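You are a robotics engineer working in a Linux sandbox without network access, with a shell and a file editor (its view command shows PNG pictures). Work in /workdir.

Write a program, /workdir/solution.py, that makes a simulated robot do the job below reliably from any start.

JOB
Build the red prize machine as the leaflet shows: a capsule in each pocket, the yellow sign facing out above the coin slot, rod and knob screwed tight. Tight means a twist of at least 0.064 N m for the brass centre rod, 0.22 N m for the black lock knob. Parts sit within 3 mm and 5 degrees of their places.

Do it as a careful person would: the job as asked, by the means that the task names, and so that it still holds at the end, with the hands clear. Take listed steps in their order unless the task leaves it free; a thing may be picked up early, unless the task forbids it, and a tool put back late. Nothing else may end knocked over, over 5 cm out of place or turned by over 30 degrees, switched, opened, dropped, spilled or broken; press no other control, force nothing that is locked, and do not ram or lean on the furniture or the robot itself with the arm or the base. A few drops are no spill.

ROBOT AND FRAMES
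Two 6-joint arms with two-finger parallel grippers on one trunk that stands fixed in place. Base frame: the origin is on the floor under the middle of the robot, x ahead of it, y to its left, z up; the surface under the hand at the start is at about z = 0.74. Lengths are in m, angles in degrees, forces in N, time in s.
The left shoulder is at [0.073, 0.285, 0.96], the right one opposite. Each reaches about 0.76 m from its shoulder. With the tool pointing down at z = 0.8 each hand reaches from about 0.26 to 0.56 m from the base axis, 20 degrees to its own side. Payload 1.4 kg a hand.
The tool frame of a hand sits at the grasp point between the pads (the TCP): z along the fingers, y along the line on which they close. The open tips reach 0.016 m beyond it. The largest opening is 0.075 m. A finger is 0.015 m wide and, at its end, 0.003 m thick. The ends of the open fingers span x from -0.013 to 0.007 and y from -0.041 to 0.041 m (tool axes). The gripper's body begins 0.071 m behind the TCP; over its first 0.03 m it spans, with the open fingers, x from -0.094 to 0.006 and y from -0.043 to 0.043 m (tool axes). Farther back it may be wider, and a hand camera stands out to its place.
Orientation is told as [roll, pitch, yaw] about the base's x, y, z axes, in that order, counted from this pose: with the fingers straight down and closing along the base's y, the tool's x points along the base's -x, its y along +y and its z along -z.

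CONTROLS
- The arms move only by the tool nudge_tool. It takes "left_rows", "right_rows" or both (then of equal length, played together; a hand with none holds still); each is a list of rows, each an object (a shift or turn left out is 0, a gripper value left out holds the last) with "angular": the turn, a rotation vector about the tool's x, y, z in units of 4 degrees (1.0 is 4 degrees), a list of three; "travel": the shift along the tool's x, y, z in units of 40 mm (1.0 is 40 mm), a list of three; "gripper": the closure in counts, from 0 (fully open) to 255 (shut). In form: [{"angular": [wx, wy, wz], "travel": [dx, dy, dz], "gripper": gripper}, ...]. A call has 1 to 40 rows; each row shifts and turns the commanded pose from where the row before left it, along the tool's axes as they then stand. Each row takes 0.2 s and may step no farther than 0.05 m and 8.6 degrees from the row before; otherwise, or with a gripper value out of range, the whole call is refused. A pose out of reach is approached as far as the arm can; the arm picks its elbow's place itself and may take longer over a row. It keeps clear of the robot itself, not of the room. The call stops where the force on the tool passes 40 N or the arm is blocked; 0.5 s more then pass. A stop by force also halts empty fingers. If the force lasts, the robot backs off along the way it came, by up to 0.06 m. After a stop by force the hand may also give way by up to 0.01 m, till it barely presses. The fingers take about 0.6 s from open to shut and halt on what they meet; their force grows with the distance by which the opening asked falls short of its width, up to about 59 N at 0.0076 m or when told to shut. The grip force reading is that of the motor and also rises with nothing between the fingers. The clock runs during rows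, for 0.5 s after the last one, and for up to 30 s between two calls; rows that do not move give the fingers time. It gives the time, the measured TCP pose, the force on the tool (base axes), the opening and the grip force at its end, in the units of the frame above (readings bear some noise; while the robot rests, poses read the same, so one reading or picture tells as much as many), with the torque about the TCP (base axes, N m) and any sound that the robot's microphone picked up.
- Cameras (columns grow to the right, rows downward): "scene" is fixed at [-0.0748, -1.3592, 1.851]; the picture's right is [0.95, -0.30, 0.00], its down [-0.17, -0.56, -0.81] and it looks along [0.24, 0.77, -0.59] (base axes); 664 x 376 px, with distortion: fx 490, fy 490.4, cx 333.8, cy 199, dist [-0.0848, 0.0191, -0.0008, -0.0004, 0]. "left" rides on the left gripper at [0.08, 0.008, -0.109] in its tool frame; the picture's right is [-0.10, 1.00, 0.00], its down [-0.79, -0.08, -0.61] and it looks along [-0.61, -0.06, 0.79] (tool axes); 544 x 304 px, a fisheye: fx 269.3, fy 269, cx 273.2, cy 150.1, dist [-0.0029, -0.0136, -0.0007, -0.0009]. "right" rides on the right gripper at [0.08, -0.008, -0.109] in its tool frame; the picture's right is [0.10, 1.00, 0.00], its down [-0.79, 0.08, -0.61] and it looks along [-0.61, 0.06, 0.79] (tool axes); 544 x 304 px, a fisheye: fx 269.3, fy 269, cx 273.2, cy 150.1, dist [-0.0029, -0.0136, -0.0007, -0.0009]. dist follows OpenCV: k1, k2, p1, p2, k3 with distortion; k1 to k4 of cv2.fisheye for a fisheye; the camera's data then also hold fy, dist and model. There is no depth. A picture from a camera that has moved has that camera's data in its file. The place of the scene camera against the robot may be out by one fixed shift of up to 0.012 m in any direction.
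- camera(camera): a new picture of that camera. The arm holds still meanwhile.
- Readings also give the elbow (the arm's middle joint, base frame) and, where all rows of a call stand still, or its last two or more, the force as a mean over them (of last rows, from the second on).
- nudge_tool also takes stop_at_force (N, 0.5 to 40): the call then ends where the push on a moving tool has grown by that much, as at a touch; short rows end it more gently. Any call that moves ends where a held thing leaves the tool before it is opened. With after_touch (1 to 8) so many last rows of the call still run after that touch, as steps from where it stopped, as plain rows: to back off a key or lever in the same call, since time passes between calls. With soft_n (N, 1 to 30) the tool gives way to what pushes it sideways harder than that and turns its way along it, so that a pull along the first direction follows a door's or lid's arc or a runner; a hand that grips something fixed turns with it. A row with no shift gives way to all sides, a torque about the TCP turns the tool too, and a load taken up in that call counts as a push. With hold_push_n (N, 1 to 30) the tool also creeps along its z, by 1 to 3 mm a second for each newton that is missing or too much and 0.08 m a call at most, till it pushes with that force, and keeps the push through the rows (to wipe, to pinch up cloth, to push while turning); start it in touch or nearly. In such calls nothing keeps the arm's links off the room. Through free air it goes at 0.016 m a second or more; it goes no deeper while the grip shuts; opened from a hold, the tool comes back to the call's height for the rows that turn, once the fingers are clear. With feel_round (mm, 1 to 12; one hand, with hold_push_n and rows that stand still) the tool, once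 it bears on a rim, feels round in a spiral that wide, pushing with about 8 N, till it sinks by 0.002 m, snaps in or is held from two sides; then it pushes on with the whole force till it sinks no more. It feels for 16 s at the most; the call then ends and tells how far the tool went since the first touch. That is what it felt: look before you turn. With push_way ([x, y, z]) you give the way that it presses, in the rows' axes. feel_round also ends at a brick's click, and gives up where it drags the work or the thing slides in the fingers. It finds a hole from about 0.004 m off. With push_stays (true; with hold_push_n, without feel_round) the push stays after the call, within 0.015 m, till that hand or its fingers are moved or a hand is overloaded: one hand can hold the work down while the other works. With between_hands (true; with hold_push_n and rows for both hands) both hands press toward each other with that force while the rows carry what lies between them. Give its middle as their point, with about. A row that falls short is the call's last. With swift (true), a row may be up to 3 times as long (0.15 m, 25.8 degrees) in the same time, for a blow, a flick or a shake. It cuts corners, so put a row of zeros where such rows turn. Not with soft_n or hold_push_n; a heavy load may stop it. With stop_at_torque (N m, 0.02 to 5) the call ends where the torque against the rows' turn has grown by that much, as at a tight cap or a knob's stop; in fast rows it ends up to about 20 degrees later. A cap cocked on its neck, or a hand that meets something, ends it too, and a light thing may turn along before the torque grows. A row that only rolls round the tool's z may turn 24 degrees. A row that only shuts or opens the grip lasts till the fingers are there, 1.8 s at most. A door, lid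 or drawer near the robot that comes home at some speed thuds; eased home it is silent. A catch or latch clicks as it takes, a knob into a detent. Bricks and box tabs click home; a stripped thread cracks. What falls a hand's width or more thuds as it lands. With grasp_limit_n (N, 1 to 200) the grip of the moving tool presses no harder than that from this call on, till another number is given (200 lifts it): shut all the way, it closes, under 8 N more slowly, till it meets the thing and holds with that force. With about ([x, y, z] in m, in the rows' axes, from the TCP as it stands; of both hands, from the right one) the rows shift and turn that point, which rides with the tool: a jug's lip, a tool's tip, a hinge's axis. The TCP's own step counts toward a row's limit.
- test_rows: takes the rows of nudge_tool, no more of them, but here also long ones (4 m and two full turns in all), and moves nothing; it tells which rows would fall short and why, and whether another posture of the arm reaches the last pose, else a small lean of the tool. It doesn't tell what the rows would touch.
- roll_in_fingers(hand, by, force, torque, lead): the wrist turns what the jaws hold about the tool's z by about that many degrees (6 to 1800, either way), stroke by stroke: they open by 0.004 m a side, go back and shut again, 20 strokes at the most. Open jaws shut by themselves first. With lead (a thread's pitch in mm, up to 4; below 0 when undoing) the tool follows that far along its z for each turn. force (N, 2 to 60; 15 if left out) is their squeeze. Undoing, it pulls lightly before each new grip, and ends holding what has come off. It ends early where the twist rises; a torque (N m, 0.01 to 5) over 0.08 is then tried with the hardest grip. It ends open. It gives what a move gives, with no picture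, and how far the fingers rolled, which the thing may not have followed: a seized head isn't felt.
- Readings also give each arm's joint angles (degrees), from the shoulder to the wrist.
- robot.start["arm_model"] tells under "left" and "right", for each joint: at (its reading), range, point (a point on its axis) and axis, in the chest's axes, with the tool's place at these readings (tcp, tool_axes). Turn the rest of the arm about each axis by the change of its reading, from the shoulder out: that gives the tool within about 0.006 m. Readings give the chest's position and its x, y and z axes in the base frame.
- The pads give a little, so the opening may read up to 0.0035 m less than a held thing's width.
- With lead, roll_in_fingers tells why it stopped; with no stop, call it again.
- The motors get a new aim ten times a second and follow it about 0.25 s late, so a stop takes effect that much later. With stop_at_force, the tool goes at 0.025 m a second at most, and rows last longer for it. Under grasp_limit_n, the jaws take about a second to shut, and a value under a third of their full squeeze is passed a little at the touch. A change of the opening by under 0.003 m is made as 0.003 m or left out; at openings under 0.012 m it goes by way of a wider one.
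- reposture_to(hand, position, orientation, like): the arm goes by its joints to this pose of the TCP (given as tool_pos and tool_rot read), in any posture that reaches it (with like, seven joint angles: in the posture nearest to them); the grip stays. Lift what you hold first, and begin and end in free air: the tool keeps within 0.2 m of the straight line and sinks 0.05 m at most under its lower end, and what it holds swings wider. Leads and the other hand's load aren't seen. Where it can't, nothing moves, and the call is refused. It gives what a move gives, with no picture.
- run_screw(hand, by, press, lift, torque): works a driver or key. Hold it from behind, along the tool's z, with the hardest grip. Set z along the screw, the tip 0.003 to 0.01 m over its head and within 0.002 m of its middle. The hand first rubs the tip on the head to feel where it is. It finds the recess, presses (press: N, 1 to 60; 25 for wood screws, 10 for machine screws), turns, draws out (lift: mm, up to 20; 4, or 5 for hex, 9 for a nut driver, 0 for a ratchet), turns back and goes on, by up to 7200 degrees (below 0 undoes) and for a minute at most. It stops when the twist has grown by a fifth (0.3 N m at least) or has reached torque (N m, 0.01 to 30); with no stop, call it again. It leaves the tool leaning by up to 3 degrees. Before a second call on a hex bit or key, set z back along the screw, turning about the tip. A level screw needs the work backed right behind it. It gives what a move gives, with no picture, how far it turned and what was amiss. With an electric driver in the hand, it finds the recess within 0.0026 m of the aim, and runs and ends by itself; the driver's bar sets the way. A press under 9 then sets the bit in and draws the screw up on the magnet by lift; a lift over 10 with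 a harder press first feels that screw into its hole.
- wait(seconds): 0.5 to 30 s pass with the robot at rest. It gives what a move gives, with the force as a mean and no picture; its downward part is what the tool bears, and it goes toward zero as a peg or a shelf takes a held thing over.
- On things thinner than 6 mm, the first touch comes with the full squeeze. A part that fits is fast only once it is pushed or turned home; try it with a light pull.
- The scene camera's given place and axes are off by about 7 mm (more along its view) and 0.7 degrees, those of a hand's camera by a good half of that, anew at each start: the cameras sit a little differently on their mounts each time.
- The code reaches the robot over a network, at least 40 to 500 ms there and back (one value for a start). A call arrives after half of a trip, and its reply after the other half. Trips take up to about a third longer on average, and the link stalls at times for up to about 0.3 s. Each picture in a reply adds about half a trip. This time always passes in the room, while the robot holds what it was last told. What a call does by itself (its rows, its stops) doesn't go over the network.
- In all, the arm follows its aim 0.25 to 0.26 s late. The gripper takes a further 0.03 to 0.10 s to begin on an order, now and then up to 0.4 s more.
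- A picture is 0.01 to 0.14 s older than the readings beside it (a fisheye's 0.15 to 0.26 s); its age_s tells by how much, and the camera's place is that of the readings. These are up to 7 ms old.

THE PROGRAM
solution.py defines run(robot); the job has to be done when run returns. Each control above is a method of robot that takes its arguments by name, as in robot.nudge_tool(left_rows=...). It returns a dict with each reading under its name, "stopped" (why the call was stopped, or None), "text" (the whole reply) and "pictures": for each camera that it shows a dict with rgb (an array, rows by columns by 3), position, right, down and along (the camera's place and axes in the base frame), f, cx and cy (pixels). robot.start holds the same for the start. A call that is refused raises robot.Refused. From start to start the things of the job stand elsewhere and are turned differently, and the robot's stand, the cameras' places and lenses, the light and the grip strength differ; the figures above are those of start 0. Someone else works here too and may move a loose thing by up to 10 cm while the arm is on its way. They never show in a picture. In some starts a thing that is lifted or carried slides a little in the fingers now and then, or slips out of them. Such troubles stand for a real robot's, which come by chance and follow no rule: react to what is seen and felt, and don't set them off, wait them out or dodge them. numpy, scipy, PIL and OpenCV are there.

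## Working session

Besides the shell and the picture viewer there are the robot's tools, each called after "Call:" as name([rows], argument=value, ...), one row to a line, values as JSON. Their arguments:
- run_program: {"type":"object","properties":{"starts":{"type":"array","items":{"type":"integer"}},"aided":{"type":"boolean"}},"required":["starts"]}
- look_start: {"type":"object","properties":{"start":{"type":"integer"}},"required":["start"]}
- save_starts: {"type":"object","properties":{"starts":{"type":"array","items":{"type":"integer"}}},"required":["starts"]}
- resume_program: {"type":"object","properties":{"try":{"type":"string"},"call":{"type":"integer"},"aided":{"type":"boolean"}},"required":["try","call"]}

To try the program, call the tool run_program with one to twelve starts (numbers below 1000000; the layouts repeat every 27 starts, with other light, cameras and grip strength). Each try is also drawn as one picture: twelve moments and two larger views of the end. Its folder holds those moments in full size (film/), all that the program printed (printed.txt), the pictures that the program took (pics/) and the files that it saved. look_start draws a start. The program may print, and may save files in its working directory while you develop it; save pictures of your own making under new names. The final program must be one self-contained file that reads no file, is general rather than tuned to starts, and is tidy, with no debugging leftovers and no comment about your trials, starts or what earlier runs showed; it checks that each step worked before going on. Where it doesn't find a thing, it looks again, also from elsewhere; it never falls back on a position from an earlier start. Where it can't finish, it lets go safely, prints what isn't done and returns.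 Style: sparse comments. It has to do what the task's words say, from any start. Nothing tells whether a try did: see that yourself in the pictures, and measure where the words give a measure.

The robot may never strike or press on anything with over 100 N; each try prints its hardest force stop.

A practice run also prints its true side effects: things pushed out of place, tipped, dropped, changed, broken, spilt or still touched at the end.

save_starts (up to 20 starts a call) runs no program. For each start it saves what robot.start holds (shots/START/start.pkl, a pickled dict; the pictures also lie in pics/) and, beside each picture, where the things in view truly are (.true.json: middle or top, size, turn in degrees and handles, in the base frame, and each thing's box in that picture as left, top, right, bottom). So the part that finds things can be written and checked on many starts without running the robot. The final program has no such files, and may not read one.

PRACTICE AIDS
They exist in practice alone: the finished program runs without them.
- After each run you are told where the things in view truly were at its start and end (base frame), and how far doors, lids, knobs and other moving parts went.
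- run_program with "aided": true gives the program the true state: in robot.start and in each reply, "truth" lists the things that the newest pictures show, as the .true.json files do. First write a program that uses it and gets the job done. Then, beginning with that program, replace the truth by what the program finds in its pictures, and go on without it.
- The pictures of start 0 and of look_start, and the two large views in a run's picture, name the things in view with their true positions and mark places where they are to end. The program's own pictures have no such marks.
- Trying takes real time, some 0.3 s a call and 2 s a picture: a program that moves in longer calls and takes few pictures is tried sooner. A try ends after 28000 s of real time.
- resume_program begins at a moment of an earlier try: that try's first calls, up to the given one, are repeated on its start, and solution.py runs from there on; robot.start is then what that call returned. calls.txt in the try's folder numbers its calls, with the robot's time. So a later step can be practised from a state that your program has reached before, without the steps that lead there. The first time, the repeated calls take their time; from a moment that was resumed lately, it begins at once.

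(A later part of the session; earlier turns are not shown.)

```bash
cd /workdir && cat src/h_work.py
```

```text
# ---------------------------------------------------------------- handling

def grips(heights, tilts, turns, sideways=(0,)):
    """Tool poses in a part's frame, with their costs; heights and sideways map values to costs."""
    poses, costs = [], []
    for (z, z_cost), tilt, turn, x in itertools.product(heights.items(), tilts, turns, sideways):
        lowest = 0.016 * math.cos(tilt * DEG) + 0.007 * abs(math.sin(tilt * DEG))
        poses.append(yawed(turn * DEG, (0, 0, z + lowest)) @ shift(x) @ pitched(-tilt * DEG) @ DOWN)
        costs.append(z_cost + (abs(tilt - 8) / 30) ** 2 + abs(x) * 30)
    return np.array(poses), np.array(costs)


class Kind:
    """How one kind of part is taken, carried and put in.

    width and gape are the fingers' openings on it and round it; draw lifts it out of its rack;
    entry is its height over its seat at the first touch, short the height at which it is let go,
    caught the height under which it finds the rest of its way by itself; span is the half length
    that has to line up; loose and seated tell how it may lie off."""

    def __init__(self, holds, width, gape, force, draw, entry, loose, seated=None, short=0.0, caught=0.003, span=0.0):
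        self.holds, self.costs = holds
        self.width, self.gape, self.force = width, gape, force
        self.draw, self.entry, self.short, self.caught, self.span = draw, entry, short, caught, span
        self.loose, self.seated = spread(*loose), spread(*seated or (1, 1, 0, 0, 0, 0))

    def held_at(self, opening):
        return -min(0.004, 0.6 * self.width) < opening - self.width < 0.003


Source = namedtuple("Source", "holder seat grasp hold draw")
PITCH, THREAD = 0.00125, {ROD: 0.0075, KNOB: 0.008}
PECKS = 0.001 * np.array([(0, 0), (0, 0), (0, 0), (0, 1), (0, -1), (1, 0), (-1, 0), (1, 1), (-1, -1), (1, -1), (-1, 1), (0, 0)])
ROUND, SQUARE, TILTS = range(0, 360, 15), range(0, 360, 90), range(-10, 71, 10)
KINDS = {
    WHEEL: Kind(grips({0.017: 0}, TILTS, ROUND), 0.023, 0.045, 40, 0.03, 0.01, (4, 4, 0, 0, 0, 4), (0.5, 0.5, 0, 0, 0, 2),
                span=0.015),
    CAPSULE: Kind(grips({0.013: 0}, TILTS, ROUND), 0.026, 0.04, 14, 0.03, 0.014, (3, 3, 0, 0, 0, 0), short=0.005, caught=0.008),
    ROD: Kind(grips({0.065: 0, 0.085: 0.4}, TILTS, ROUND), 0.011, 0.028, 60, 0.045, 0.027, (3, 3, 0, 1, 1, 0), (0.4, 0.4, 0, 0.1, 0.1, 0),
              caught=0.008),
    POST: Kind(grips({0.062: 0, 0.085: 0.4}, TILTS, SQUARE), 0.0132, 0.028, 50, 0.045, 0.024, (3, 3, 0, 1, 1, 2),
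               (0.6, 0.6, 0, 0.2, 0.2, 1.5), caught=0.013, span=0.01),
    PANE: Kind(grips({0.07: 0, 0.08: 0.3}, range(-40, 71, 10), (0, 180), (0, -0.015)), 0.002, 0.018, 60, 0.035, 0.1,
               (3, 3, 0, 2, 0.3, 1.5), caught=0.015, span=0.053),
    LID: Kind(grips({0.0125: 0}, TILTS, ROUND), 0.033, 0.055, 60, 0.03, 0.041, (4, 4, 0, 0, 0, 3), span=0.05),
    KNOB: Kind(grips({0.003: 0}, TILTS, ROUND), 0.029, 0.05, 35, 0.03, 0.005, (4, 4, 0, 0, 0, 0)),
}
KINDS[SIGN] = KINDS[PANE]
KINDS[BASE] = Kind(grips({DECK + 0.0015: 0}, TILTS, SQUARE), 0.022, 0.042, 60, 0, 0, (4, 4, 0, 0, 0, 3))
KINDS[PANE_RACK] = Kind(grips({0.075: 0, 0.085: 1.5}, range(-40, 71, 10), (0, 180), (0.02, 0, -0.02, -0.04)), 0.002, 0.028, 60,
                        0, 0, (4, 4, 0, 0, 0, 3))
WALLS = [yawed(angle) @ shift(0, -CORNER, DECK) for angle in QUARTERS]


class Worker(Finder):
    """Takes parts and puts them in their seats."""

    def play(self, arm, path, opening=None, **options):
        through = super().play(arm, path, opening, **options)
        if arm.held and not KINDS[arm.held.shape].held_at(arm.opening):
            part, arm.held = arm.held, None
            part.seat = yawed(heading(part.pose), (*part.pos[:2], TABLE))
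            self.fingers(arm, KINDS[part.shape].gape)
            raise Trouble(f"the {part.name} slipped out of the fingers")
        return through

    def confirm(self, view, part, doubt=1.0):
        """Fits a part that is not in the fingers. False if the picture does not show it there."""
        before = {body: body.seat for body in self.room.bodies}
        if part.holder not in (None, self.base):
            self.place([view], part.holder, 0.7 * doubt)
            doubt = 0.5
        fit = self.refine([view], {part: own_axes(part, doubt * KINDS[part.shape].loose)})
        self.note('confirm', fit, part)
        if not fit.shows(part):
            for body, seat in before.items():
                body.seat = seat
        return fit.shows(part)

    def locate(self, arm, part):
        """Takes a close look at a part, and searches for it if it is not where it was."""
        for attempt in range(4):
            thing = part.holder or part
            top = part.skin[part.shape.skin[:, 2] > part.shape.height - 0.01]
            self.park(self.room.other(arm))
            view = self.look(arm, top, (0.16, 0.34 + 0.04 * attempt), (45, 80),
                             lambda q, cameras: -6 * np.linalg.norm(cameras[:, :3, 3] - part.middle, axis=1),
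                             [part], 0.9 - 0.1 * attempt, thing.skin if thing.shape is PANE_RACK else None, 5000)
            if view and self.confirm(view, part):
                return
            if thing is self.base:
                self.follow_base()
            elif thing.shape in PATTERNS:
                self.search([thing], [], [thing.pos[:2]] * 2)
        raise Trouble(f"the {part.name} is not to be seen")

    def tipped(self, part):
        """The pose in which a part is gripped: a pane is tipped in its slot toward the robot."""
        if part.holder is None or part.holder.shape is not PANE_RACK:
            return part.pose
        upright = yawed(heading(part.pose), part.pos)
        return upright @ frame(about(0, 4 * DEG * upright[:2, 1] @ unit((part.pos - self.right.foot)[:2])))

    def astride(self, part, holds):
        """The tool's poses with the open fingers round the part."""
        tools = self.tipped(part) @ holds
        tools[..., 3] = (part.pose @ holds)[..., 3]
        return tools

    def choose(self, part, seats):
        """The arm, hold and seat that suit best, or None."""
        kind, turn = KINDS[part.shape], 1.8 * (part.shape in THREAD)
        stages = ((-turn, kind.short), (-turn / 2, kind.entry / 2), (0, kind.entry + 0.012), (0, 0.7 * self.rise(part)))
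        options = []
        for arm in self.arms:
            tools = self.astride(part, kind.holds)
            taking = np.array([arm.solve(shift(z=z) @ tools) for z in (0, self.draw(part), self.rise(part))])
            usable = arm.margin(taking).min(0)
            for i in np.flatnonzero(usable > 3):
                usable[i] *= self.room.clearance(arm, taking[0, i], kind.gape, [part], loaded=False, alone=True)[0] > 0.0015
            for seat in seats:
                putting = np.array([arm.solve(self.base.pose @ seat @ yawed(a, UP * z) @ kind.holds) for a, z in stages])
                margin = np.minimum(usable, arm.margin(putting).min(0))
                cost = kind.costs + 8 / np.maximum(margin, 1) + 0.3 * self.room.effort(taking[0], putting[0])
                options += [(cost[i], arm, i, seat, np.vstack([taking[:, i], putting[:, i]])) for i in np.flatnonzero(margin > 3)]
        best = None
        for cost, arm, i, seat, q in sorted(options, key=lambda option: option[0])[:1000]:
            if best and cost > best[0]:
                break
            room = self.room.clearance(arm, q, kind.gape, [part], loaded=False, alone=True)
            cost += 0.004 / max(np.delete(room, [0, 3]).min(), 1e-4)
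            if room.min() > 0.0015 and (best is None or cost < best[0]):
                best = cost, arm, kind.holds[i], seat
        return best and best[1:]

    @staticmethod
    def rise(part):
        """How far above its hold the hand comes in."""
        return part.shape.height - KINDS[part.shape].holds[:, 2, 3].min() + 0.025

    def draw(self, part):
        """How far the part is lifted to come free."""
        kind = KINDS[part.shape]
        return kind.entry + 0.01 if part.holder is self.base else kind.draw

    def go(self, arm, pose, opening=None):
        goal = arm.solve(pose)
        if arm.margin(goal) < 0:
            raise Trouble(f"the {arm.name} arm does not reach")
        if self.room.clearance(arm, goal)[0] < min(0.02, self.room.clearance(arm, goal, alone=True)[0]):
            self.park(self.room.other(arm))
        if not self.travel(arm, goal, opening):
            self.park(self.room.other(arm))
            if not self.travel(arm, goal, opening):
                raise Trouble(f"no way for the {arm.name} arm")

    def headroom(self, arm, pose, most):
        """How far, up to most, the arm's reach lets the tool rise from pose."""
        heights = np.linspace(0, most, 16)
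        within = arm.margin(arm.solve(np.array([shift(z=z) @ pose for z in heights[1:]]))) > 0.5
        return heights[np.cumprod(within).sum()]

    def grip(self, arm, part, hold, gape):
        """Comes down on a part and shuts the fingers on it."""
        kind = KINDS[part.shape]
        above = shift(z=self.rise(part)) @ self.astride(part, hold)
        self.go(arm, above, gape)
        self.settle(arm, above, within=0.0015)
        if not self.confirm(self.view(arm), part, 0.4):
            raise Trouble(f"the {part.name} is not under the hand")
        low = shift(z=0.002) @ self.astride(part, hold)
        self.slide(arm, shift(z=self.headroom(arm, low, self.rise(part))) @ low, low, 0.008)
        if not np.allclose(part.pose, self.tipped(part)):
            part.pose = self.tipped(part)
            self.slide(arm, low, part.pose @ hold, 0.003)
        self.settle(arm, part.pose @ hold, within=0.0012)
        self.fingers(arm, 0, kind.force)
        if not kind.held_at(arm.opening):
            self.withdraw(arm, part, gape)
            raise Trouble(f"the fingers missed the {part.name}")

    def unclasp(self, arm, gape):
        self.play(arm, [arm.joints + arm.lag] * 2)
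        self.fingers(arm, gape)

    def withdraw(self, arm, part, gape):
        self.unclasp(arm, gape)
        rise = self.headroom(arm, arm.tool(), self.rise(part))
        if rise:
            self.slide(arm, arm.tool(), shift(z=rise) @ arm.tool(), 0.008)

    def take(self, part, seats):
        """Grips the part with a hold that suits one of the seats. Returns the arm and that seat."""
        choice = self.choose(part, seats)
        self.locate(choice[0] if choice else min(self.arms, key=lambda arm: -part.pos[1] * arm.side), part)
        choice = self.choose(part, seats)
        if not choice:
            raise Trouble(f"no hold on the {part.name} brings it to its place")
        arm, hold, seat = choice
        self.note('fetch %s %s tilt %.0f' % (part.name, arm.name, lean(hold @ DOWN) / DEG))
        self.grip(arm, part, hold, KINDS[part.shape].gape)
        arm.grasp = inverse(arm.tool()) @ part.pose
        arm.grasp[1, 3] -= (arm.grasp @ np.r_[hold[:3, 3], 1])[1]
        arm.held, arm.source = part, Source(part.holder, part.seat, arm.grasp.copy(), hold, self.draw(part))
        part.holder, part.seat = None, part.pose
        return arm, seat

    def lift(self, arm):
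        """Draws the gripped part out of its place."""
        part, source = arm.held, arm.source
        start = (source.holder.pose @ source.seat if source.holder else source.seat) @ source.hold
        self.slide(arm, start, shift(z=max(source.draw, self.headroom(arm, start, source.draw + 0.02))) @ start, 0.006)
        if arm.tool()[2, 3] - start[2, 3] < 0.5 * source.draw:
            self.slide(arm, arm.tool(), start, 0.004)
            self.release(arm, source.holder, source.seat)
            raise Trouble(f"the {part.name} does not come free")

    def watch(self, arm, points, used):
        """The other hand looks at points along the line on which the fingers close, from a place not yet used."""
        watcher, across = self.room.other(arm), arm.tool()[:3, 1]

        def crosswise(q, cameras):
            eyes = cameras[:, :3, 3]
            rays = eyes - points.mean(0)
            stale = sum(np.exp(-((eyes - view.eye) ** 2).sum(1) / 0.07 ** 2) for view in used)
            return 3 * np.minimum(np.abs(unit(rays) @ across), 0.75) - 6 * np.linalg.norm(rays, axis=1) - stale

        whole = np.vstack([points, arm.held.skin[::1 + len(arm.held.skin) // (2 * len(points))]])
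        if watcher.opening < 0.07:
            self.fingers(watcher, 0.075)
        return self.look(watcher, points, (0.16, 0.34), (18, 60), crosswise, share=0.7, whole=whole, count=8000)

    @staticmethod
    def leeway(arm, doubt):
        """One-sigma twists by which the held part may lie off in the fingers."""
        tool = arm.tool()
        shifts, turns = (tool[:3, :3] @ half for half in np.split(doubt * spread(1.5, 0.6, 1.5, 0.8, 2.5, 1), 2))
        return np.vstack([shifts - skew(arm.held.middle - tool[:3, 3]) @ turns, turns])

    def find_slip(self, arm, views):
        """Finds how far the held part has slid down in the fingers."""
        part, scored = arm.held, []
        self.note('SNAP', (arm, views))
        for slip in np.arange(0, min(0.03, 0.6 * part.shape.height), 0.005):
            part.pose = shift(z=-slip) @ arm.tool() @ arm.grasp
            fit = self.refine(views, {part: self.leeway(arm, 1.3)}, [self.base])
            share, count = fit.support(part)
            scored.append((count * (1 - 0.5 / max(share, 0.1)) - 4 * (slip > 0), inverse(arm.tool()) @ part.pose))
            fit.undo()
        self.note('slip ' + ' '.join('%.0f(%.0f)' % (s, 1e3 * (arm.tool() @ (arm.grasp - g))[2, 3]) for s, g in scored))
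        arm.grasp = max(scored, key=lambda entry: entry[0])[1]

    def measure(self, arm, views, doubt, anchors):
        """Finds how the held part, and the seated parts that are to take it, lie against the machine."""
        part = arm.held
        part.pose = arm.tool() @ arm.grasp
        free = {body: own_axes(body, doubt * KINDS[body.shape].seated) for body in anchors}
        fit = self.refine(views, {**free, part: self.leeway(arm, doubt)}, [self.base])
        arm.grasp = inverse(arm.tool()) @ part.pose
        return fit

    def aimed(self, arm, seat, height):
        """The tool's pose with the held part that high over its seat."""
        return self.base.pose @ shift(z=height) @ seat @ inverse(arm.grasp)

    def offset(self, part, seat):
        """The twist from the seat to the part, in the seat's axes."""
        return twist_between(np.eye(4), inverse(self.base.pose @ seat) @ part.pose)

    def trued(self, seat, anchors):
        """The seat, moved to where the parts that form it stand."""
        if not anchors:
            return seat
        if anchors[0].shape is WHEEL:
            wheel = anchors[0].seat
            return yawed(wrap(heading(wheel), math.pi / 2), (*wheel[:2, 3], 0)) @ seat
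        tops = np.array([apply(body.seat, (0, 0, body.shape.height))[:2] for body in anchors])
        turn = 0.0
        if len(anchors) > 1:
            found, meant = (p - p.mean(0) for p in (tops @ [1, 1j], np.sign(tops) @ [1, 1j]))
            turn = np.angle(found @ meant.conj())
        return yawed(heading(seat) + turn, (*tops.mean(0), seat[2, 3]))

    def hover(self, arm, seat, anchors, aside):
        """Brings the held part just over its seat, watched by both cameras.

        Returns the true seat, or None if the base is no longer there."""
        part = arm.held
        kind = KINDS[part.shape]
        for turn in range(4):
            views = [self.view(arm), self.view(self.room.other(arm))]
            if not self.track(views):
                self.note('lost base')
                return None
            if not turn:
                self.find_slip(arm, views)
            fit = self.measure(arm, views, 0.4 if turn else 1.0, anchors)
            if not fit.shows(part, 0.55):
                fit.undo()
                arm.grasp = inverse(arm.tool()) @ part.pose
                self.find_slip(arm, views)
                fit = self.measure(arm, views, 3.0, anchors)
            true = self.trued(seat, anchors) @ aside
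            off = self.offset(part, true)
            self.note("hover", fit, part, off)
            if turn and (turn == 3 or np.linalg.norm(off * [1, 1, 0, 0.02, 0.02, kind.span]) < 0.0007):
                return true
            if off[2] > kind.entry + 0.012:
                self.slide(arm, arm.tool(), self.aimed(arm, true, kind.entry + 0.007), 0.006)
            self.settle(arm, self.aimed(arm, true, kind.entry + 0.004), part.pos)

    def lower(self, arm, seat, end):
        """Lets the held part down till it is that high over its seat or comes to bear. Returns its height."""
        kind = KINDS[arm.held.shape]
        aim = height = self.offset(arm.held, seat)[2]
        while height > end + 0.001 and height - aim < 0.009:
            step = 0.009 if height > kind.entry - 0.008 else 0.016
            start, aim = aim, max(min(aim, height) - step, min(end - 0.003, aim - 0.004))
            self.slide(arm, self.aimed(arm, seat, start), self.aimed(arm, seat, aim), step / 6, shake=0.8)
            height = self.offset(arm.held, seat)[2]
            self.note("low %.1f" % (aim * 1e3), None, None, self.offset(arm.held, seat))
        return height

    def back_off(self, arm, seat, height):
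        self.play(arm, [arm.joints + arm.lag] * 2)
        self.slide(arm, arm.tool(), self.aimed(arm, seat, height), 0.005)

    def insert(self, arm, seat, anchors=()):
        """Puts the held part in. Where it lands on a rim, lifts it, looks again and tries next to it."""
        part, used, true = arm.held, [], None
        kind = KINDS[part.shape]
        mouth = circle(max(kind.span, 0.008), kind.entry + 0.005, 0.02)[:, :3]
        for attempt, (x, y) in enumerate(PECKS):
            if true is None:
                near = self.aimed(arm, seat, kind.entry + 0.008)
                self.go(arm, shift(z=0.8 * self.headroom(arm, near, 0.025)) @ near)
            if true is None or attempt % 2 == 0:
                used += filter(None, [self.watch(arm, apply(self.base.pose @ seat, mouth), used)])
            true = self.hover(arm, seat, anchors, shift(x, y))
            if true is None:
                self.follow_base()
            elif self.lower(arm, true, kind.short) < kind.caught:
                return true @ shift(-x, -y)
            else:
                self.back_off(arm, true, kind.entry + 0.008)
        raise Trouble(f"the {part.name} does not go in")

    def release(self, arm, holder=None, seat=None):
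        part, arm.held = arm.held, None
        part.holder, part.seat = holder, part.pose if seat is None else seat
        self.withdraw(arm, part, KINDS[part.shape].gape)

    def sweep(self, arm, grip, start, end, rise=(0, 0), **options):
        """Swings the tool round the machine's axis. Returns the angle reached, and whether that is the end."""
        count = 2 + int(abs(end - start) / (8 * DEG))
        poses = [self.base.pose @ yawed(a, UP * z) @ grip for a, z in np.linspace((start, rise[0]), (end, rise[1]), count)]
        through = self.play(arm, arm.solve(np.array(poses)) + arm.lag, **options)
        return end + wrap(heading(arm.tool() @ inverse(poses[-1]))), through

    def stroke(self, arm, part, grip):
        """The widest free span of angles round the machine's axis."""
        angles = np.arange(-36, 37) * 5 * DEG
        q = arm.solve(np.array([self.base.pose @ yawed(a) @ grip for a in angles]))
        free = arm.margin(q) > 5
        free[free] = self.room.clearance(arm, q[free], KINDS[part.shape].gape, [part], loaded=False) > 0.002
        low = high = 36
        while low > 0 and free[low - 1] and low > 4:
            low -= 1
        while high < 72 and free[high + 1] and high - low < 34:
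            high += 1
        return angles[high], angles[low]

    def screw(self, arm, seat, torque):
        """Turns the held part clockwise, stroke by stroke, till it is down and resists with that torque."""
        part = arm.held
        kind, turns = KINDS[part.shape], THREAD[part.shape] / PITCH
        slip = max(0.0, (inverse(arm.grasp) - inverse(arm.source.grasp))[2, 3])
        grip = inverse(self.base.pose) @ shift(z=-self.offset(part, seat)[2] - slip) @ arm.tool()
        high, low = self.stroke(arm, part, grip)
        angle = self.sweep(arm, grip, 0, low, (-0.005, -0.005), stop_at_torque=torque)[0] if slip < 0.003 else 0.0
        turned, stops, sunk = -angle / (2 * math.pi), 0, 0.0
        arm.held, part.holder, part.seat = None, self.base, shift(z=-THREAD[part.shape]) @ seat
        while stops < (2 if turned > turns - 1 else 5) and turned < 2 * turns + 1 and high - low > 0.5:
            sunk = -PITCH * min(turned, turns)
            self.unclasp(arm, kind.gape)
            self.sweep(arm, grip, angle, high, (sunk, sunk))
            self.settle(arm, self.base.pose @ yawed(high, UP * sunk) @ grip, within=0.0015)
            self.fingers(arm, 0, kind.force)
            angle = high
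            if not kind.held_at(arm.opening):
                break
            angle, through = self.sweep(arm, grip, high, low, (sunk, sunk - 0.001), stop_at_torque=torque)
            turned += (high - angle) / (2 * math.pi)
            stops = 0 if through else stops + 1
            self.note("stroke", None, None, np.array([turned * .36, arm.opening, 0, angle, 0, 0]))
        self.unclasp(arm, kind.gape)
        self.sweep(arm, grip, angle, 0.0, (sunk, sunk))
        self.withdraw(arm, part, kind.gape)
        if stops < 2:
            raise Trouble(f"the {part.name} does not come tight")
```

```bash
cd /workdir && cat src/i_move.py src/j_job.py
```

```text
# ---------------------------------------------------------------- bringing things into reach

FRICTION, FRICTION_ARM = {BASE: 12.0, PANE_RACK: 2.5}, 0.075
LOW_BALLS = np.array([(84, 0, -118, 24), (-8, -28, -86, 19), (-8, 28, -86, 19), (-44, 0, -166, 48)]) / 1000


class Mover(Worker):
    """Slides the base, and if need be the pane rack, to where the arms can work on them."""

    def slideways(self, thing, step, steps, turn, turns):
        """Poses to which the thing can be slid, the cost of getting there, and a function that gives the way."""
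        size = (2 * steps + 1, 2 * steps + 1, 2 * turns + 1)
        cells = np.indices(size).reshape(3, -1).T - [steps, steps, turns]
        poses = np.tile(np.eye(4), (len(cells), 1, 1))
        poses[:, :3, :3] = about(2, heading(thing.pose) + cells[:, 2] * turn)
        poses[:, :3, 3] = thing.pos + cells * [step, step, 0]
        feet = thing.shape.foot @ np.swapaxes(poses[:, :3, :3], 1, 2) + poses[:, None, :3, 3]
        others = [body for body in self.room.standing() if body is not thing and body.holder is None]
        fixed, loose = (self.room.elbowroom([body.skin for body in others if (body.shape in PORTABLE) == portable], feet).min(1)
                        for portable in (False, True))
        start = len(cells) // 2
        toll = 1 + 4 * np.exp(-fixed / 0.01) + 2 * np.exp(-loose / 0.01) + 4 * (loose < 0.008)
        toll[fixed < min(0.008, fixed[start] - 0.001)] = np.inf
        index, links = np.arange(len(cells)).reshape(size), []
        for move in list(itertools.product((-1, 0, 1), repeat=3))[14:]:
            a, b = (index[tuple(slice(max(0, sign * d), n + min(0, sign * d)) for d, n in zip(move, size))].ravel() for sign in (-1, 1))
            cost = np.linalg.norm(np.array(move) * [step, step, 0.1 * turn]) * (toll[a] + toll[b]) / 2
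            links.append(np.c_[cost, a, b][np.isfinite(cost)])
        cost, a, b = np.vstack(links).T
        graph = coo_matrix((cost, (a.astype(int), b.astype(int))), (len(cells),) * 2)
        effort, before = dijkstra(graph, directed=False, indices=start, return_predecessors=True)
        reached = np.flatnonzero(np.isfinite(effort))

        def way(i):
            chain = [reached[i]]
            while chain[-1] != start:
                chain.append(before[chain[-1]])
            return poses[chain[::-1]]

        return poses[reached], 2 * effort[reached] + 2 * np.exp(-fixed[reached] / 0.02), way

    def strains(self, poses, heights, avoid=False):
        """For each pose of a pane and each hold, a cost that grows as the right arm nears its limits or the machine."""
        tools = poses[:, None] @ KINDS[PANE].holds
        margin = np.min([self.right.margin(self.right.solve(shift(z=z) @ tools)) for z in heights], axis=0)
        cost = 8 / np.maximum(margin, 3) + 2 * np.maximum(6 - margin, 0)
        if avoid:
            balls = carried(tools, LOW_BALLS) - np.r_[self.base.pos, 0]
            gap = np.maximum(np.hypot(balls[..., 0], balls[..., 1]) - 0.09, balls[..., 2] - 0.195) - balls[..., 3]
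            cost += 250 * np.maximum(0.015 - gap.min(-1), 0)
        return cost

    def rack_way(self, pane, front=None, stay=True):
        """A way for the pane rack that brings this pane into reach. The sign pane, its handle, goes last
        and is taken with the rack near home. Unless it may stay, the rack is moved some way."""
        rack, kind, sign = pane.holder, KINDS[PANE], self.every(SIGN)[0]
        poses, cost, way = self.slideways(rack, 0.01, 17 if pane is sign else 12, 5 * DEG, 15 if pane is sign else 10)
        moved = np.linalg.norm((poses - rack.pose)[:, :3] * [0.07, 0.07, 0, 1], axis=(1, 2))
        astray = self.astray(poses) > np.where(moved < 1e-6, 0.9, 0.8)
        if pane is sign and not astray.all():
            cost[astray] = np.inf
        cost += 2.5 * (moved > 1e-6) if stay else 100 * (moved < 0.012)
        some = np.flatnonzero(np.isfinite(cost))
        if pane is not sign:
            cost[some] += 2 * (kind.costs + self.strains(poses[some] @ pane.slot, (0, 0.055), True)).min(1) + 6 * astray[some]
        some = np.flatnonzero(~astray)
        holding = kind.costs + (0 if front is None else self.strains(front[None], (0, kind.entry + 0.012))[0])
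        cost[some] += (holding + self.strains(poses[some] @ sign.slot, (0, 0.055), True)).min(1)
        return way(np.argmin(cost))

    def astray(self, poses):
        """How far the pane rack at these poses is from home, as a share of what is allowed."""
        turned = wrap(np.arctan2(poses[..., 1, 0], poses[..., 0, 0]) - heading(self.home))
        return np.maximum(np.linalg.norm(poses[..., :3, 3] - self.home[:3, 3], axis=-1) / 0.05, np.abs(turned) / (31.5 * DEG))

    def base_way(self):
        """A way for the base to a place where both arms work well and all four panes can go in."""
        kind, start, sign = KINDS[PANE], self.base.pose, self.every(SIGN)[0]
        poses, cost, way = self.slideways(self.base, 0.015, 18, 10 * DEG, 18)
        left, right = (np.linalg.norm((poses[:, :3, 3] - arm.foot)[:, :2], axis=1) for arm in self.arms)
        cost += ((right - 0.4) / 0.07) ** 2 + (np.maximum(left - 0.5, 0) / 0.08) ** 2
        cost += 0.8 * (np.abs(poses - start).max((1, 2)) > 1e-6)
        best = np.argsort(cost)[:2500]
        putting = [kind.costs + self.strains(poses[best] @ wall, (0, kind.entry + 0.012)) for wall in WALLS]
        cost = cost[best] + sum(costs.min(1) for costs in putting[1:])
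        self.base.pose = place = poses[best[np.argmin(cost + putting[0].min(1))]]
        stand = self.rack_way(self.every(PANE)[-1])[-1]
        if self.astray(stand) > 0.8:
            stand = self.rack_way(sign)[-1]
        taking = self.strains(stand[None] @ sign.slot, (0, 0.055), True)
        self.base.pose = start
        cost += (putting[0] + taking).min(1) + 15 * np.linalg.norm(poses[best, :3, 3] - place[:3, 3], axis=1)
        return way(best[np.argmin(cost)])

    def handhold(self, thing, handle, way, twist=0.0):
        """The arm and the hold on the handle that go farthest along the way, and how many of its poses they reach."""
        kind = KINDS[thing.shape]
        pads = carried(kind.holds, finger_points(0))[..., :3]
        holds = np.array([nudged(hold, np.r_[0, 0, 0, 0, 0, twist], pad[pad[:, 2] < handle.shape.height].mean(0))
                          for hold, pad in zip(kind.holds, pads)])
        tools = (way @ inverse(thing.pose) @ self.tipped(handle))[:, None] @ holds
        tools[0] = self.astride(handle, holds)
        options = []
        for arm in self.arms:
            q, above = arm.solve(tools), arm.solve(shift(z=self.rise(handle)) @ tools)
            margin = np.minimum.accumulate(np.minimum(arm.margin(q), arm.margin(above)))
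            for i in np.flatnonzero(margin[0] > 4):
                if self.room.clearance(arm, [q[0, i], above[0, i]], kind.gape, alone=True).min() > 0.001:
                    free = margin[:, i] > 4
                    free[free] = self.room.clearance(arm, q[free, i], kind.gape, [thing] + self.riders(thing), alone=True) > 0.004
                    count = int(np.cumprod(free).sum())
                    if count >= min(2, len(way)):
                        options.append((kind.costs[i] + 8 / margin[count - 1, i] - 6 * count / len(way), arm, holds[i], count))
        return min(options, key=lambda option: option[0])[1:] if options else None

    def tow(self, arm, thing, grasp, way):
        """Pulls the gripped thing along the way, as hard as it takes to keep it sliding."""
        metric, pull, stalls = np.array([1, 1, 0, 0, 0, FRICTION_ARM]), 0.7, 0
        for _ in range(20 + 6 * len(way)):
            before = thing.pose
            gaps = [np.linalg.norm(twist_between(before, pose) * metric) for pose in way]
            ahead = next((i for i in range(np.argmin(gaps) + 1, len(way)) if gaps[i] > 0.012), -1)
            if gaps[ahead] < 0.004 or stalls > 3 or not KINDS[thing.shape].held_at(arm.opening):
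                return
            course = twist_between(before, way[ahead]) / gaps[ahead]
            goal = nudged(before, course * min(gaps[ahead], 0.006)) @ grasp
            q, load = arm.solve(goal), pull * FRICTION[thing.shape] * course * metric ** 2
            if arm.margin(q) < 0:
                return
            self.follow(arm, [arm.aim, q + arm.lag + arm.strain(q, np.r_[before[:2, 3], goal[2, 3]], load[:3], load[3:])], 0.012, 0)
            tool = arm.tool()
            turn = yawed(np.angle(complex(*tool[:2, 1]) / complex(*grasp[:2, 1])))
            thing.pose = shift(*(tool - turn @ grasp)[:2, 3], TABLE) @ turn
            gained = twist_between(before, thing.pose) * metric ** 2 @ course
            pull = float(np.clip(pull + np.clip(25 * (0.006 - gained), -0.15, 0.12), 0, 1.7))
            stalls = stalls + 1 if gained < 0.001 and pull > 1.69 else 0
            self.note('tug %.2f %.1f %d' % (pull, gained * 1e3, ahead), None, None, twist_between(tool, thing.pose @ grasp))

    def drag(self, thing, handle, way):
        """Grips the handle and slides the thing along the way, as far as one grip goes."""
        gape = KINDS[thing.shape].gape
        turning = math.copysign(DEG, wrap(heading(way[-1]) - heading(way[0])))
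        found = self.handhold(thing, handle, way)
        for twist in (10, 20, 30, -10, -20, -30, 40, -40) if thing is not handle else ():
            found = found or self.handhold(thing, handle, way[:1], twist * turning)
        if not found:
            raise Trouble(f"no hold by which to slide the {thing.name}")
        arm, hold, count = found
        self.note('drag %s %s tilt %.0f: %d of %d' % (thing.name, arm.name, lean(hold @ DOWN) / DEG, count, len(way)))
        self.grip(arm, handle, hold, gape)
        if count > 1:
            self.tow(arm, thing, inverse(thing.pose) @ handle.pose @ hold, way[:count])
        elif thing is not handle:
            twist = wrap(np.angle(complex(*arm.tool()[:2, 1]) / complex(*thing.pose[:2, 1])), math.pi)
            thing.pose = nudged(thing.pose, np.r_[0, 0, 0, 0, 0, twist], arm.tool()[:3, 3])
        self.withdraw(arm, handle, gape)

    def set_aside(self, part, outlines):
        """Puts a part down on a free spot, clear of these outlines."""
        spots = table_grid(0.02).reshape(-1, 3)
        outlines = outlines + [body.skin for body in self.room.standing() if body is not part]
        room = self.room.elbowroom(outlines, spots) - np.linalg.norm(part.shape.foot, axis=1).max()
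        cost = np.linalg.norm(spots - part.pos, axis=1) + 2 * np.maximum(spots[:, 0] - 0.5, 0) - 4 * np.minimum(room, 0.05)
        spots = spots[room > 0.012][np.argsort(cost[room > 0.012])]
        for some in np.array_split(spots, 1 + len(spots) // 6)[:8]:
            seats = [inverse(self.base.pose) @ yawed(heading(part.pose) + a, spot) for spot in some for a in (-0.7, 0, 0.7)]
            if self.choose(part, seats):
                arm, seat = self.take(part, seats)
                self.lift(arm)
                self.go(arm, self.aimed(arm, seat, 0.025))
                self.lower(arm, seat, 0.0)
                return self.release(arm, None, self.base.pose @ seat)
        raise Trouble(f"no room to put the {part.name} aside")

    def haul(self, thing, handle, plan):
        """Slides a thing till plan finds nothing more to gain. True if it was moved."""
        moved = False
        self.locate(self.right, handle)
        for _ in range(10):
            way = plan()
            if len(way) == 1:
                return moved
            swept = [apply(pose, thing.shape.skin) for pose in way]
            blocking = [body for body in self.every(*PORTABLE) if body.holder is None and self.room.elbowroom(
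                swept, apply(body.pose, body.shape.foot), False).min() < 0.008]
            try:
                if blocking:
                    self.set_aside(blocking[0], swept)
                else:
                    moved = True
                    self.drag(thing, handle, way)
            except Trouble as trouble:
                self.note('trouble %s' % trouble)
                self.let_go()
            self.follow_base() if thing is self.base else self.locate(self.right, handle)
        raise Trouble(f"the {thing.name} cannot be brought into reach")

    def let_go(self):
        """Puts what the hands hold back where it came from."""
        for arm in self.arms:
            if arm.held:
                holder, seat, grasp, _, draw = arm.source
                place = inverse(self.base.pose) @ (holder.pose @ seat if holder else seat)
                for (x, y), arm.grasp in itertools.product(1.5 * PECKS[2:-1], (grasp, arm.grasp)):
                    self.go(arm, self.aimed(arm, place @ shift(x, y), draw))
                    self.settle(arm, self.aimed(arm, place @ shift(x, y), draw), arm.held.pos)
                    if self.lower(arm, place @ shift(x, y), 0.0) < 0.006:
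                        break
                    self.back_off(arm, place, draw)
                else:
                    self.lower(arm, place, 0.0)
                self.release(arm, holder, seat)


# ---------------------------------------------------------------- the job

ANY_WAY = np.arange(12) * math.pi / 6


class Builder(Mover):
    """Follows the leaflet."""

    def mounted(self, *shapes):
        return [body for body in self.every(*shapes) if body.holder is self.base]

    def waiting(self, *shapes):
        return [body for body in self.every(*shapes) if body.holder is not self.base]

    def anchors(self, part, seat):
        """The mounted parts that form this seat."""
        if part.shape in (PANE, SIGN):
            return [post for post in self.mounted(POST) if np.linalg.norm((post.seat - seat)[:2, 3]) < 0.07]
        return self.mounted({CAPSULE: WHEEL, LID: ROD, KNOB: ROD}.get(part.shape))

    def mount(self, part, seats, torque=None):
        """Puts the part in one of the seats, screws it tight if a torque is given, and checks it."""
        for attempt in itertools.count():
            try:
                self.let_go()
                threaded = torque and part.holder is self.base
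                if part.holder and part.holder.shape is PANE_RACK:
                    self.bring(part, seats)
                arm, seat = self.take(part, [shift(z=THREAD[part.shape]) @ part.seat] if threaded else seats)
                if not threaded:
                    self.lift(arm)
                    seat = self.insert(arm, seat, self.anchors(part, seat))
                if torque:
                    self.park(self.room.other(arm))
                    self.screw(arm, seat, torque)
                else:
                    self.release(arm, self.base, seat)
                return self.inspect(arm, part)
            except Trouble as trouble:
                self.note('trouble %s' % trouble)
                if attempt == 4:
                    raise

    def bring(self, pane, seats):
        """Slides the rack, where that is needed, till a hold on the pane suits one of the seats."""
        sign = self.every(SIGN)[0]
        if pane is sign or len(self.riders(pane.holder)) == 4 or not self.choose(pane, seats):
            self.haul(pane.holder, sign, lambda: self.rack_way(pane, self.base.pose @ WALLS[0], self.choose(pane, seats)))

    def inspect(self, arm, part):
        """Checks in pictures that the part sits in its seat."""
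        seat, views = part.seat, [self.view(arm), self.view(self.room.other(arm))]
        for doubt in (1, 3, 3):
            part.seat = seat
            self.track(views)
            fit = self.refine(views, {part: own_axes(part, spread(1, 1, 1.5 * doubt, 0.5, 0.5, 1))}, [self.base])
            off = self.offset(part, seat)
            self.note('inspect', fit, part, off)
            if fit.support(part)[0] > 0.5 and abs(off[2]) < 0.0022 and np.abs(off[:2]).max() < 0.004:
                part.seat = seat
                return
            top = part.skin[part.shape.skin[:, 2] > part.shape.height - 0.01]
            views = [self.look(hand, top, (0.16, 0.3), (20, 55), but=[part], share=0.6) or self.view(hand) for hand in self.arms]
        raise Trouble(f"the {part.name} is not in its place")

    def vacant(self, seats, *shapes):
        taken = [body.seat[:2, 3] for body in self.mounted(*shapes)]
        return [seat for seat in seats if all(np.linalg.norm(seat[:2, 3] - place) > 0.015 for place in taken)]

    def farthest(self, seats):
        """Those of the seats that lie farthest from the robot."""
        away = [np.linalg.norm((self.base.pose @ seat)[:2, 3] - self.right.foot[:2]) for seat in seats]
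        return [seat for seat, distance in zip(seats, away) if distance > max(away) - 0.001]

    def prepare(self):
        self.survey()
        self.home = self.every(PANE_RACK)[0].pose
        start = self.base.pos
        if self.haul(self.base, self.base, self.base_way):
            self.calibrate(5 if np.linalg.norm(self.base.pos - start) > 0.06 else 3)

    def wheel(self):
        self.mount(self.every(WHEEL)[0], [yawed(a, UP * DECK) for a in QUARTERS])

    def capsules(self):
        seats = [yawed(a) @ yawed(b, (POCKET, 0, DECK)) for a in QUARTERS for b in ANY_WAY]
        for capsule in self.waiting(CAPSULE):
            self.mount(capsule, self.vacant(seats, CAPSULE))

    def rod(self):
        self.mount(self.every(ROD)[0], [yawed(a, UP * (DECK + 0.0095)) for a in ANY_WAY], 0.1)

    def posts(self):
        seats = [yawed(a, (x, y, DECK - 0.024)) for x, y in CORNERS for a in QUARTERS]
        for post in self.waiting(POST)[::-1]:
            self.mount(post, self.farthest(self.vacant(seats, POST)))

    def panes(self):
        seats = [wall @ yawed(a) for wall in WALLS[1:] for a in (0, math.pi)]
        for pane in self.waiting(PANE)[::-1]:
            self.mount(pane, self.vacant(seats, PANE))
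        self.mount(self.every(SIGN)[0], WALLS[:1])

    def lid(self):
        self.mount(self.every(LID)[0], [yawed(a, UP * (DECK + 0.094)) for a in QUARTERS])

    def knob(self):
        self.mount(self.every(KNOB)[0], [yawed(a, UP * (DECK + 0.13)) for a in ANY_WAY], 0.3)

    def clear_away(self):
        """Empties both hands and takes them clear of the work."""
        for _ in range(3):
            with suppress(Trouble):
                self.let_go()
        for arm in self.arms:
            if not arm.held:
                self.unclasp(arm, min(arm.opening + 0.012, 0.075))
            self.park(arm)


def run(robot):
    builder = Builder(robot)
    steps = [builder.wheel, builder.capsules, builder.rod, builder.posts, builder.panes, builder.lid, builder.knob]
    try:
        builder.prepare()
        while steps:
            steps[0]()
            del steps[0]
        print("The prize machine is built.")
    except (Trouble, robot.Refused) as trouble:
        print(f"Stopped: {trouble}. Not done: {', '.join(step.__name__ for step in steps)}.")
    builder.clear_away()
```

```bash
cd /workdir && cat dev/devlib.py dev/y1.py dev/build.py dev/brief.py; ls runs | tail -40; ls dev
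```

```text
# ---- dev only
import pickle, time, sys, traceback, copyreg, io
np.set_printoptions(suppress=True, linewidth=200, precision=2)
MMDEG = np.repeat([1e3, 1 / DEG], 3)
class Spy:
    def __init__(s, robot, n=0):
        s.r = robot; s.start = robot.start; s.Refused = robot.Refused; s.n = n; s.truth = {}; s.last = robot.start; s.note(robot.start)
    def note(s, rep):
        t = rep.get('truth')
        if t: s.truth = t['things'] if isinstance(t, dict) else t
    def __getattr__(s, k):
        f = getattr(s.r, k)
        def g(**kw):
            s.n += 1
            rep = f(**kw); s.note(rep)
            if k != 'camera':
                s.last = rep
                ex = [l for l in rep['text'].split('\n') if l and not l.startswith(('left_', 'right_', 'chest', 'time', 'truth', 'left joints', 'right joints'))]
                if ex or rep['stopped']: print(f'  #{s.n}', k, (' | '.join(ex)).replace('; the commanded pose is now the measured one', '')[:200])
            return rep
        return g
SHAPES = {k: v for k, v in globals().items() if isinstance(v, Shape)}
class P_(pickle.Pickler):
    def persistent_id(s, o):
        if isinstance(o, Spy): return ('spy', 0)
        if isinstance(o, Shape):
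            for k, v in SHAPES.items():
                if v is o: return ('shape', k)
        if isinstance(o, type) and globals().get(o.__name__) is o: return ('cls', o.__name__)
    def reducer_override(s, o):
        if type(o) is View: return copyreg._reconstructor, (View, object, None), {**o.__dict__, 'rgb': None, 'image': None, 'hues': None, 'blind': None, 'png': cv2.imencode('.png', o.blind)[1].tobytes()}
        if globals().get(type(o).__name__) is type(o) and not isinstance(o, (Spy, BaseException)) and hasattr(o, '__dict__'): return copyreg._reconstructor, (type(o), object, None), o.__dict__
        return NotImplemented
class U_(pickle.Unpickler):
    spy = None
    def persistent_load(s, p): return s.spy if p[0] == 'spy' else globals()[p[1]]
def vset_(s, d):
    s.__dict__.update(d); s.blind = cv2.imdecode(np.frombuffer(d['png'], np.uint8), 0)
View.__setstate__ = vset_
_view = Rig.view
def view_(self, arm):
    v = _view(self, arm); v.n = self.robot.n
    return v
Rig.view = view_
def dump(o, name):
    with open(name, 'wb') as f: P_(f).dump(o)
def undump(name, spy=None):
    u = U_(open(name, 'rb')); u.spy = spy
    return u.load()
def checkpoint(o, spy, tag):
    dump((spy.n, o), f'ck_{tag}.pkl'); print(f'[ck {tag} call {spy.n} t={spy.last["time_s"]:.0f} cpu={time.process_time():.0f}]')
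def restore(robot, path):
    spy = Spy(robot); spy.n, o = undump(path, spy)
    return spy, o
def things(spy, name): return [t for t in spy.truth if name in t['name']]
def tpose(t): 
    T = yawed(t['yaw'] * DEG, (*t['centre'][:2], t['foot_top_z'][0]))
    return T @ shift(y=0.011) if 'base' in t['name'] else T
def paint(fit, name, sc=2):
    ims = []
    for v in fit.views:
        im = cv2.resize(v.rgb[:, :, ::-1], None, fx=sc, fy=sc, interpolation=cv2.INTER_CUBIC)
        for t in fit.traces:
            if t.view is v:
                for u, s in zip(v.project(apply(t.body.pose, t.local)), t.sure): cv2.circle(im, tuple(int(round(a)) for a in (u + .5) * sc - .5), 1, (0, 255, 0) if s > .4 else (255, 0, 255), -1)
        ims.append(im)
    cv2.imwrite(name, np.hstack(ims), [cv2.IMWRITE_JPEG_QUALITY, 80])
def populate(rig, spy, truth):
    G = rig.base.pose @ inverse(tpose([t for t in truth if 'base' in t['name']][0]))
    names = {'wheel': WHEEL, 'capsule': CAPSULE, 'rod': ROD, 'post': POST, 'sign': SIGN, 'plain': PANE, 'lid': LID}
    P = {k: [Body(s, G @ tpose(t)) for t in truth if k in t['name']] for k, s in names.items()}
    mid = lambda L: frame(L[0].pose[:3, :3], np.r_[np.mean([b.pos[:2] for b in L], 0), TABLE])
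    P['prack'] = [Body(POST_RACK, mid(P['post'] + P['rod']))]; P['grack'] = [Body(PANE_RACK, mid(P['sign'] + P['plain']))]; P['tray'] = [Body(TRAY, mid(P['capsule']))]
    P['knob'] = [Body(KNOB, shift(.531, -.381, .74))]
    for L in P.values(): rig.room.bodies += L
    rig.P = P; rig.room.floor = TABLE
def T0truth(n):
    import json
    return json.load(open(f'/workdir/shots/{n}/pics/000_scene.true.json'))['things']

LOG = []
_play = Rig.play
def play_(self, arm, path, opening=None, **kw):
    ok = _play(self, arm, path, opening, **kw)
    LOG.append((self.robot.n, arm.name, np.array(path[-1]), arm.lag.copy(), arm.joints.copy(), self.robot.last[arm.name + '_contact_force'], self.robot.last[arm.name + '_moment'], arm.opening))
    return ok
Rig.play = play_
def note_(self, tag, fit=None, part=None, off=None):
    if not hasattr(self, 'robot'): return
    n = self.robot.n; out = [f'#{n}', tag]
    if tag == 'SNAP': return dump((self, fit), f's{n:04d}.pkl')
    if fit is not None:
        paint(fit, f'f{n:04d}_{tag.split()[0]}.jpg')
        if part is not None: out += [part.name, ' '.join('%.2f/%d' % fit.support(part, v) for v in fit.views)]
    if off is not None: out.append(' '.join('%.1f' % v for v in off * MMDEG))
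    if part is not None and self.robot.truth and things(self.robot, 'base'):
        B = tpose(things(self.robot, 'base')[0]); mine = apply(inverse(self.base.pose), part.middle)
        c = [(np.linalg.norm(apply(inverse(B), t['centre']) - mine), t) for t in self.robot.truth]
        d, t = min(c, key=lambda a: a[0])
        if d < 0.02: out += ['err', ' '.join('%.1f' % v for v in (apply(inverse(B), t['centre']) - mine) * 1e3), 'tilt', t['tilt']]
    print(*out)
Finder.note = note_
def guarded(f):
    def run(robot):
        out = sys.stdout; sys.stdout = open('log.txt', 'w', buffering=1)
        try: f(robot)
        except Exception: traceback.print_exc(limit=-4, file=sys.stdout)
        finally:
            pickle.dump(LOG, open('play.pkl', 'wb')); sys.stdout.close(); sys.stdout = out
            print(*[l[:110] for l in open('log.txt').read().split('\n')[-2:-1]], sep='\n')
    return run

STEPS = 'prepare wheel capsules rod posts panes lid knob'.split()
def steps(rig, spy, names):
    for k in names:
        getattr(rig, k)(); checkpoint(rig, spy, k)
@guarded
def run(robot):
    spy = Spy(robot); rig = Builder(spy)
    steps(rig, spy, STEPS + ['clear_away'])
import glob,sys
def source(extra=()):
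    return ''.join(open(f).read() for f in sorted(glob.glob('/workdir/src/[a-z]_*.py')))+''.join('\n\n'+open(f).read() for f in extra)
if __name__=='__main__':
    open('/workdir/solution.py','w').write(source(sys.argv[1:]))
    open('/workdir/dev/core.py','w').write(source())
import sys,re,glob
# one line per start: part letter + tilt/10 + ':' + tries (x = extra inspects)
for f in sorted(sum([glob.glob(f'/workdir/runs/{a}*/log.txt') for a in sys.argv[1:]],[]),key=lambda s:(len(s),s)):
    out=[]; cur=None; prev=''
    for l in open(f):
        w=l.split()
        if len(w)<2: continue
        if w[1]=='fetch': cur=[w[2][:2]+('L' if 'left' in l else ''),0,0,0]; out.append(cur)
        elif w[1]=='low' and prev=='hover' and cur: cur[1]+=1
        elif w[1]=='inspect' and cur: cur[2]+=1
        elif w[1]=='stroke' and cur: cur[3]=w[2]
        elif w[1]=='drag': out.append('<%s %s/%s>'%(w[2],w[-3],w[-1]))
        elif w[1]=='trouble': out.append('[%s %s]'%(w[0],' '.join(w[2:]).replace('the ','')))
        elif l.startswith('  #') and 'torque grew' not in l: out.append('{%s %s}'%(w[0],' '.join(w[2:])[:70]))
        elif 'Error' in w[0] or 'Trouble:' in w[0]: out.append('END '+l.strip()[:80])
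        if w[0][0]=='#' and l[0]=='#': prev=w[1]
    print(f.split('/')[-2],' '.join(o if isinstance(o,str) else '%s%s%s%s'%(o[0],o[1] if o[1]!=1 else '','x'*(o[2]-1),'(%.0f)'%float(o[3]) if o[3] else '') for o in out))
022_start0
023_start0
024_start12
024_start21
024_start5
025_start29
025_start35
025_start37
025_start38
025_start40
025_start42
025_start44
025_start49
025_start53
026_start0
026_start5
027_start0
027_start1
027_start10
027_start11
027_start2
027_start3
027_start4
027_start5
027_start6
027_start7
027_start8
027_start9
028_start0
028_start10
028_start11
028_start12
028_start13
028_start15
028_start17
028_start21
028_start26
028_start5
028_start7
028_start8
brief.py
build.py
cal.pkl
cal0.pkl
cal14.pkl
cal7.pkl
core.py
core028.py
devlib.py
e1.py
e2.py
e3.py
e4.py
ed.py
exlib.py
f1.py
f2.py
f3.py
f4.py
g1.py
g2.py
g3.py
g4.py
g5.py
k.txt
kin0.py
lay.py
lm.py
m1.py
m2.py
m3.py
m4.py
m5.py
m6.py
me1.py
me2.py
me3.py
me4.py
meas.py
mont.py
slips.py
src_027
stat.py
sumlog.py
sv.py
t1.py
t2.py
t3.py
tugs.py
vis0.py
w1.py
x1.py
x10.py
x11.py
x12.py
x13.py
x14.py
x15.py
x16.py
x2.py
x3.py
x4.py
x5.py
x6.py
x7.py
x8.py
x9.py
y1.py
```

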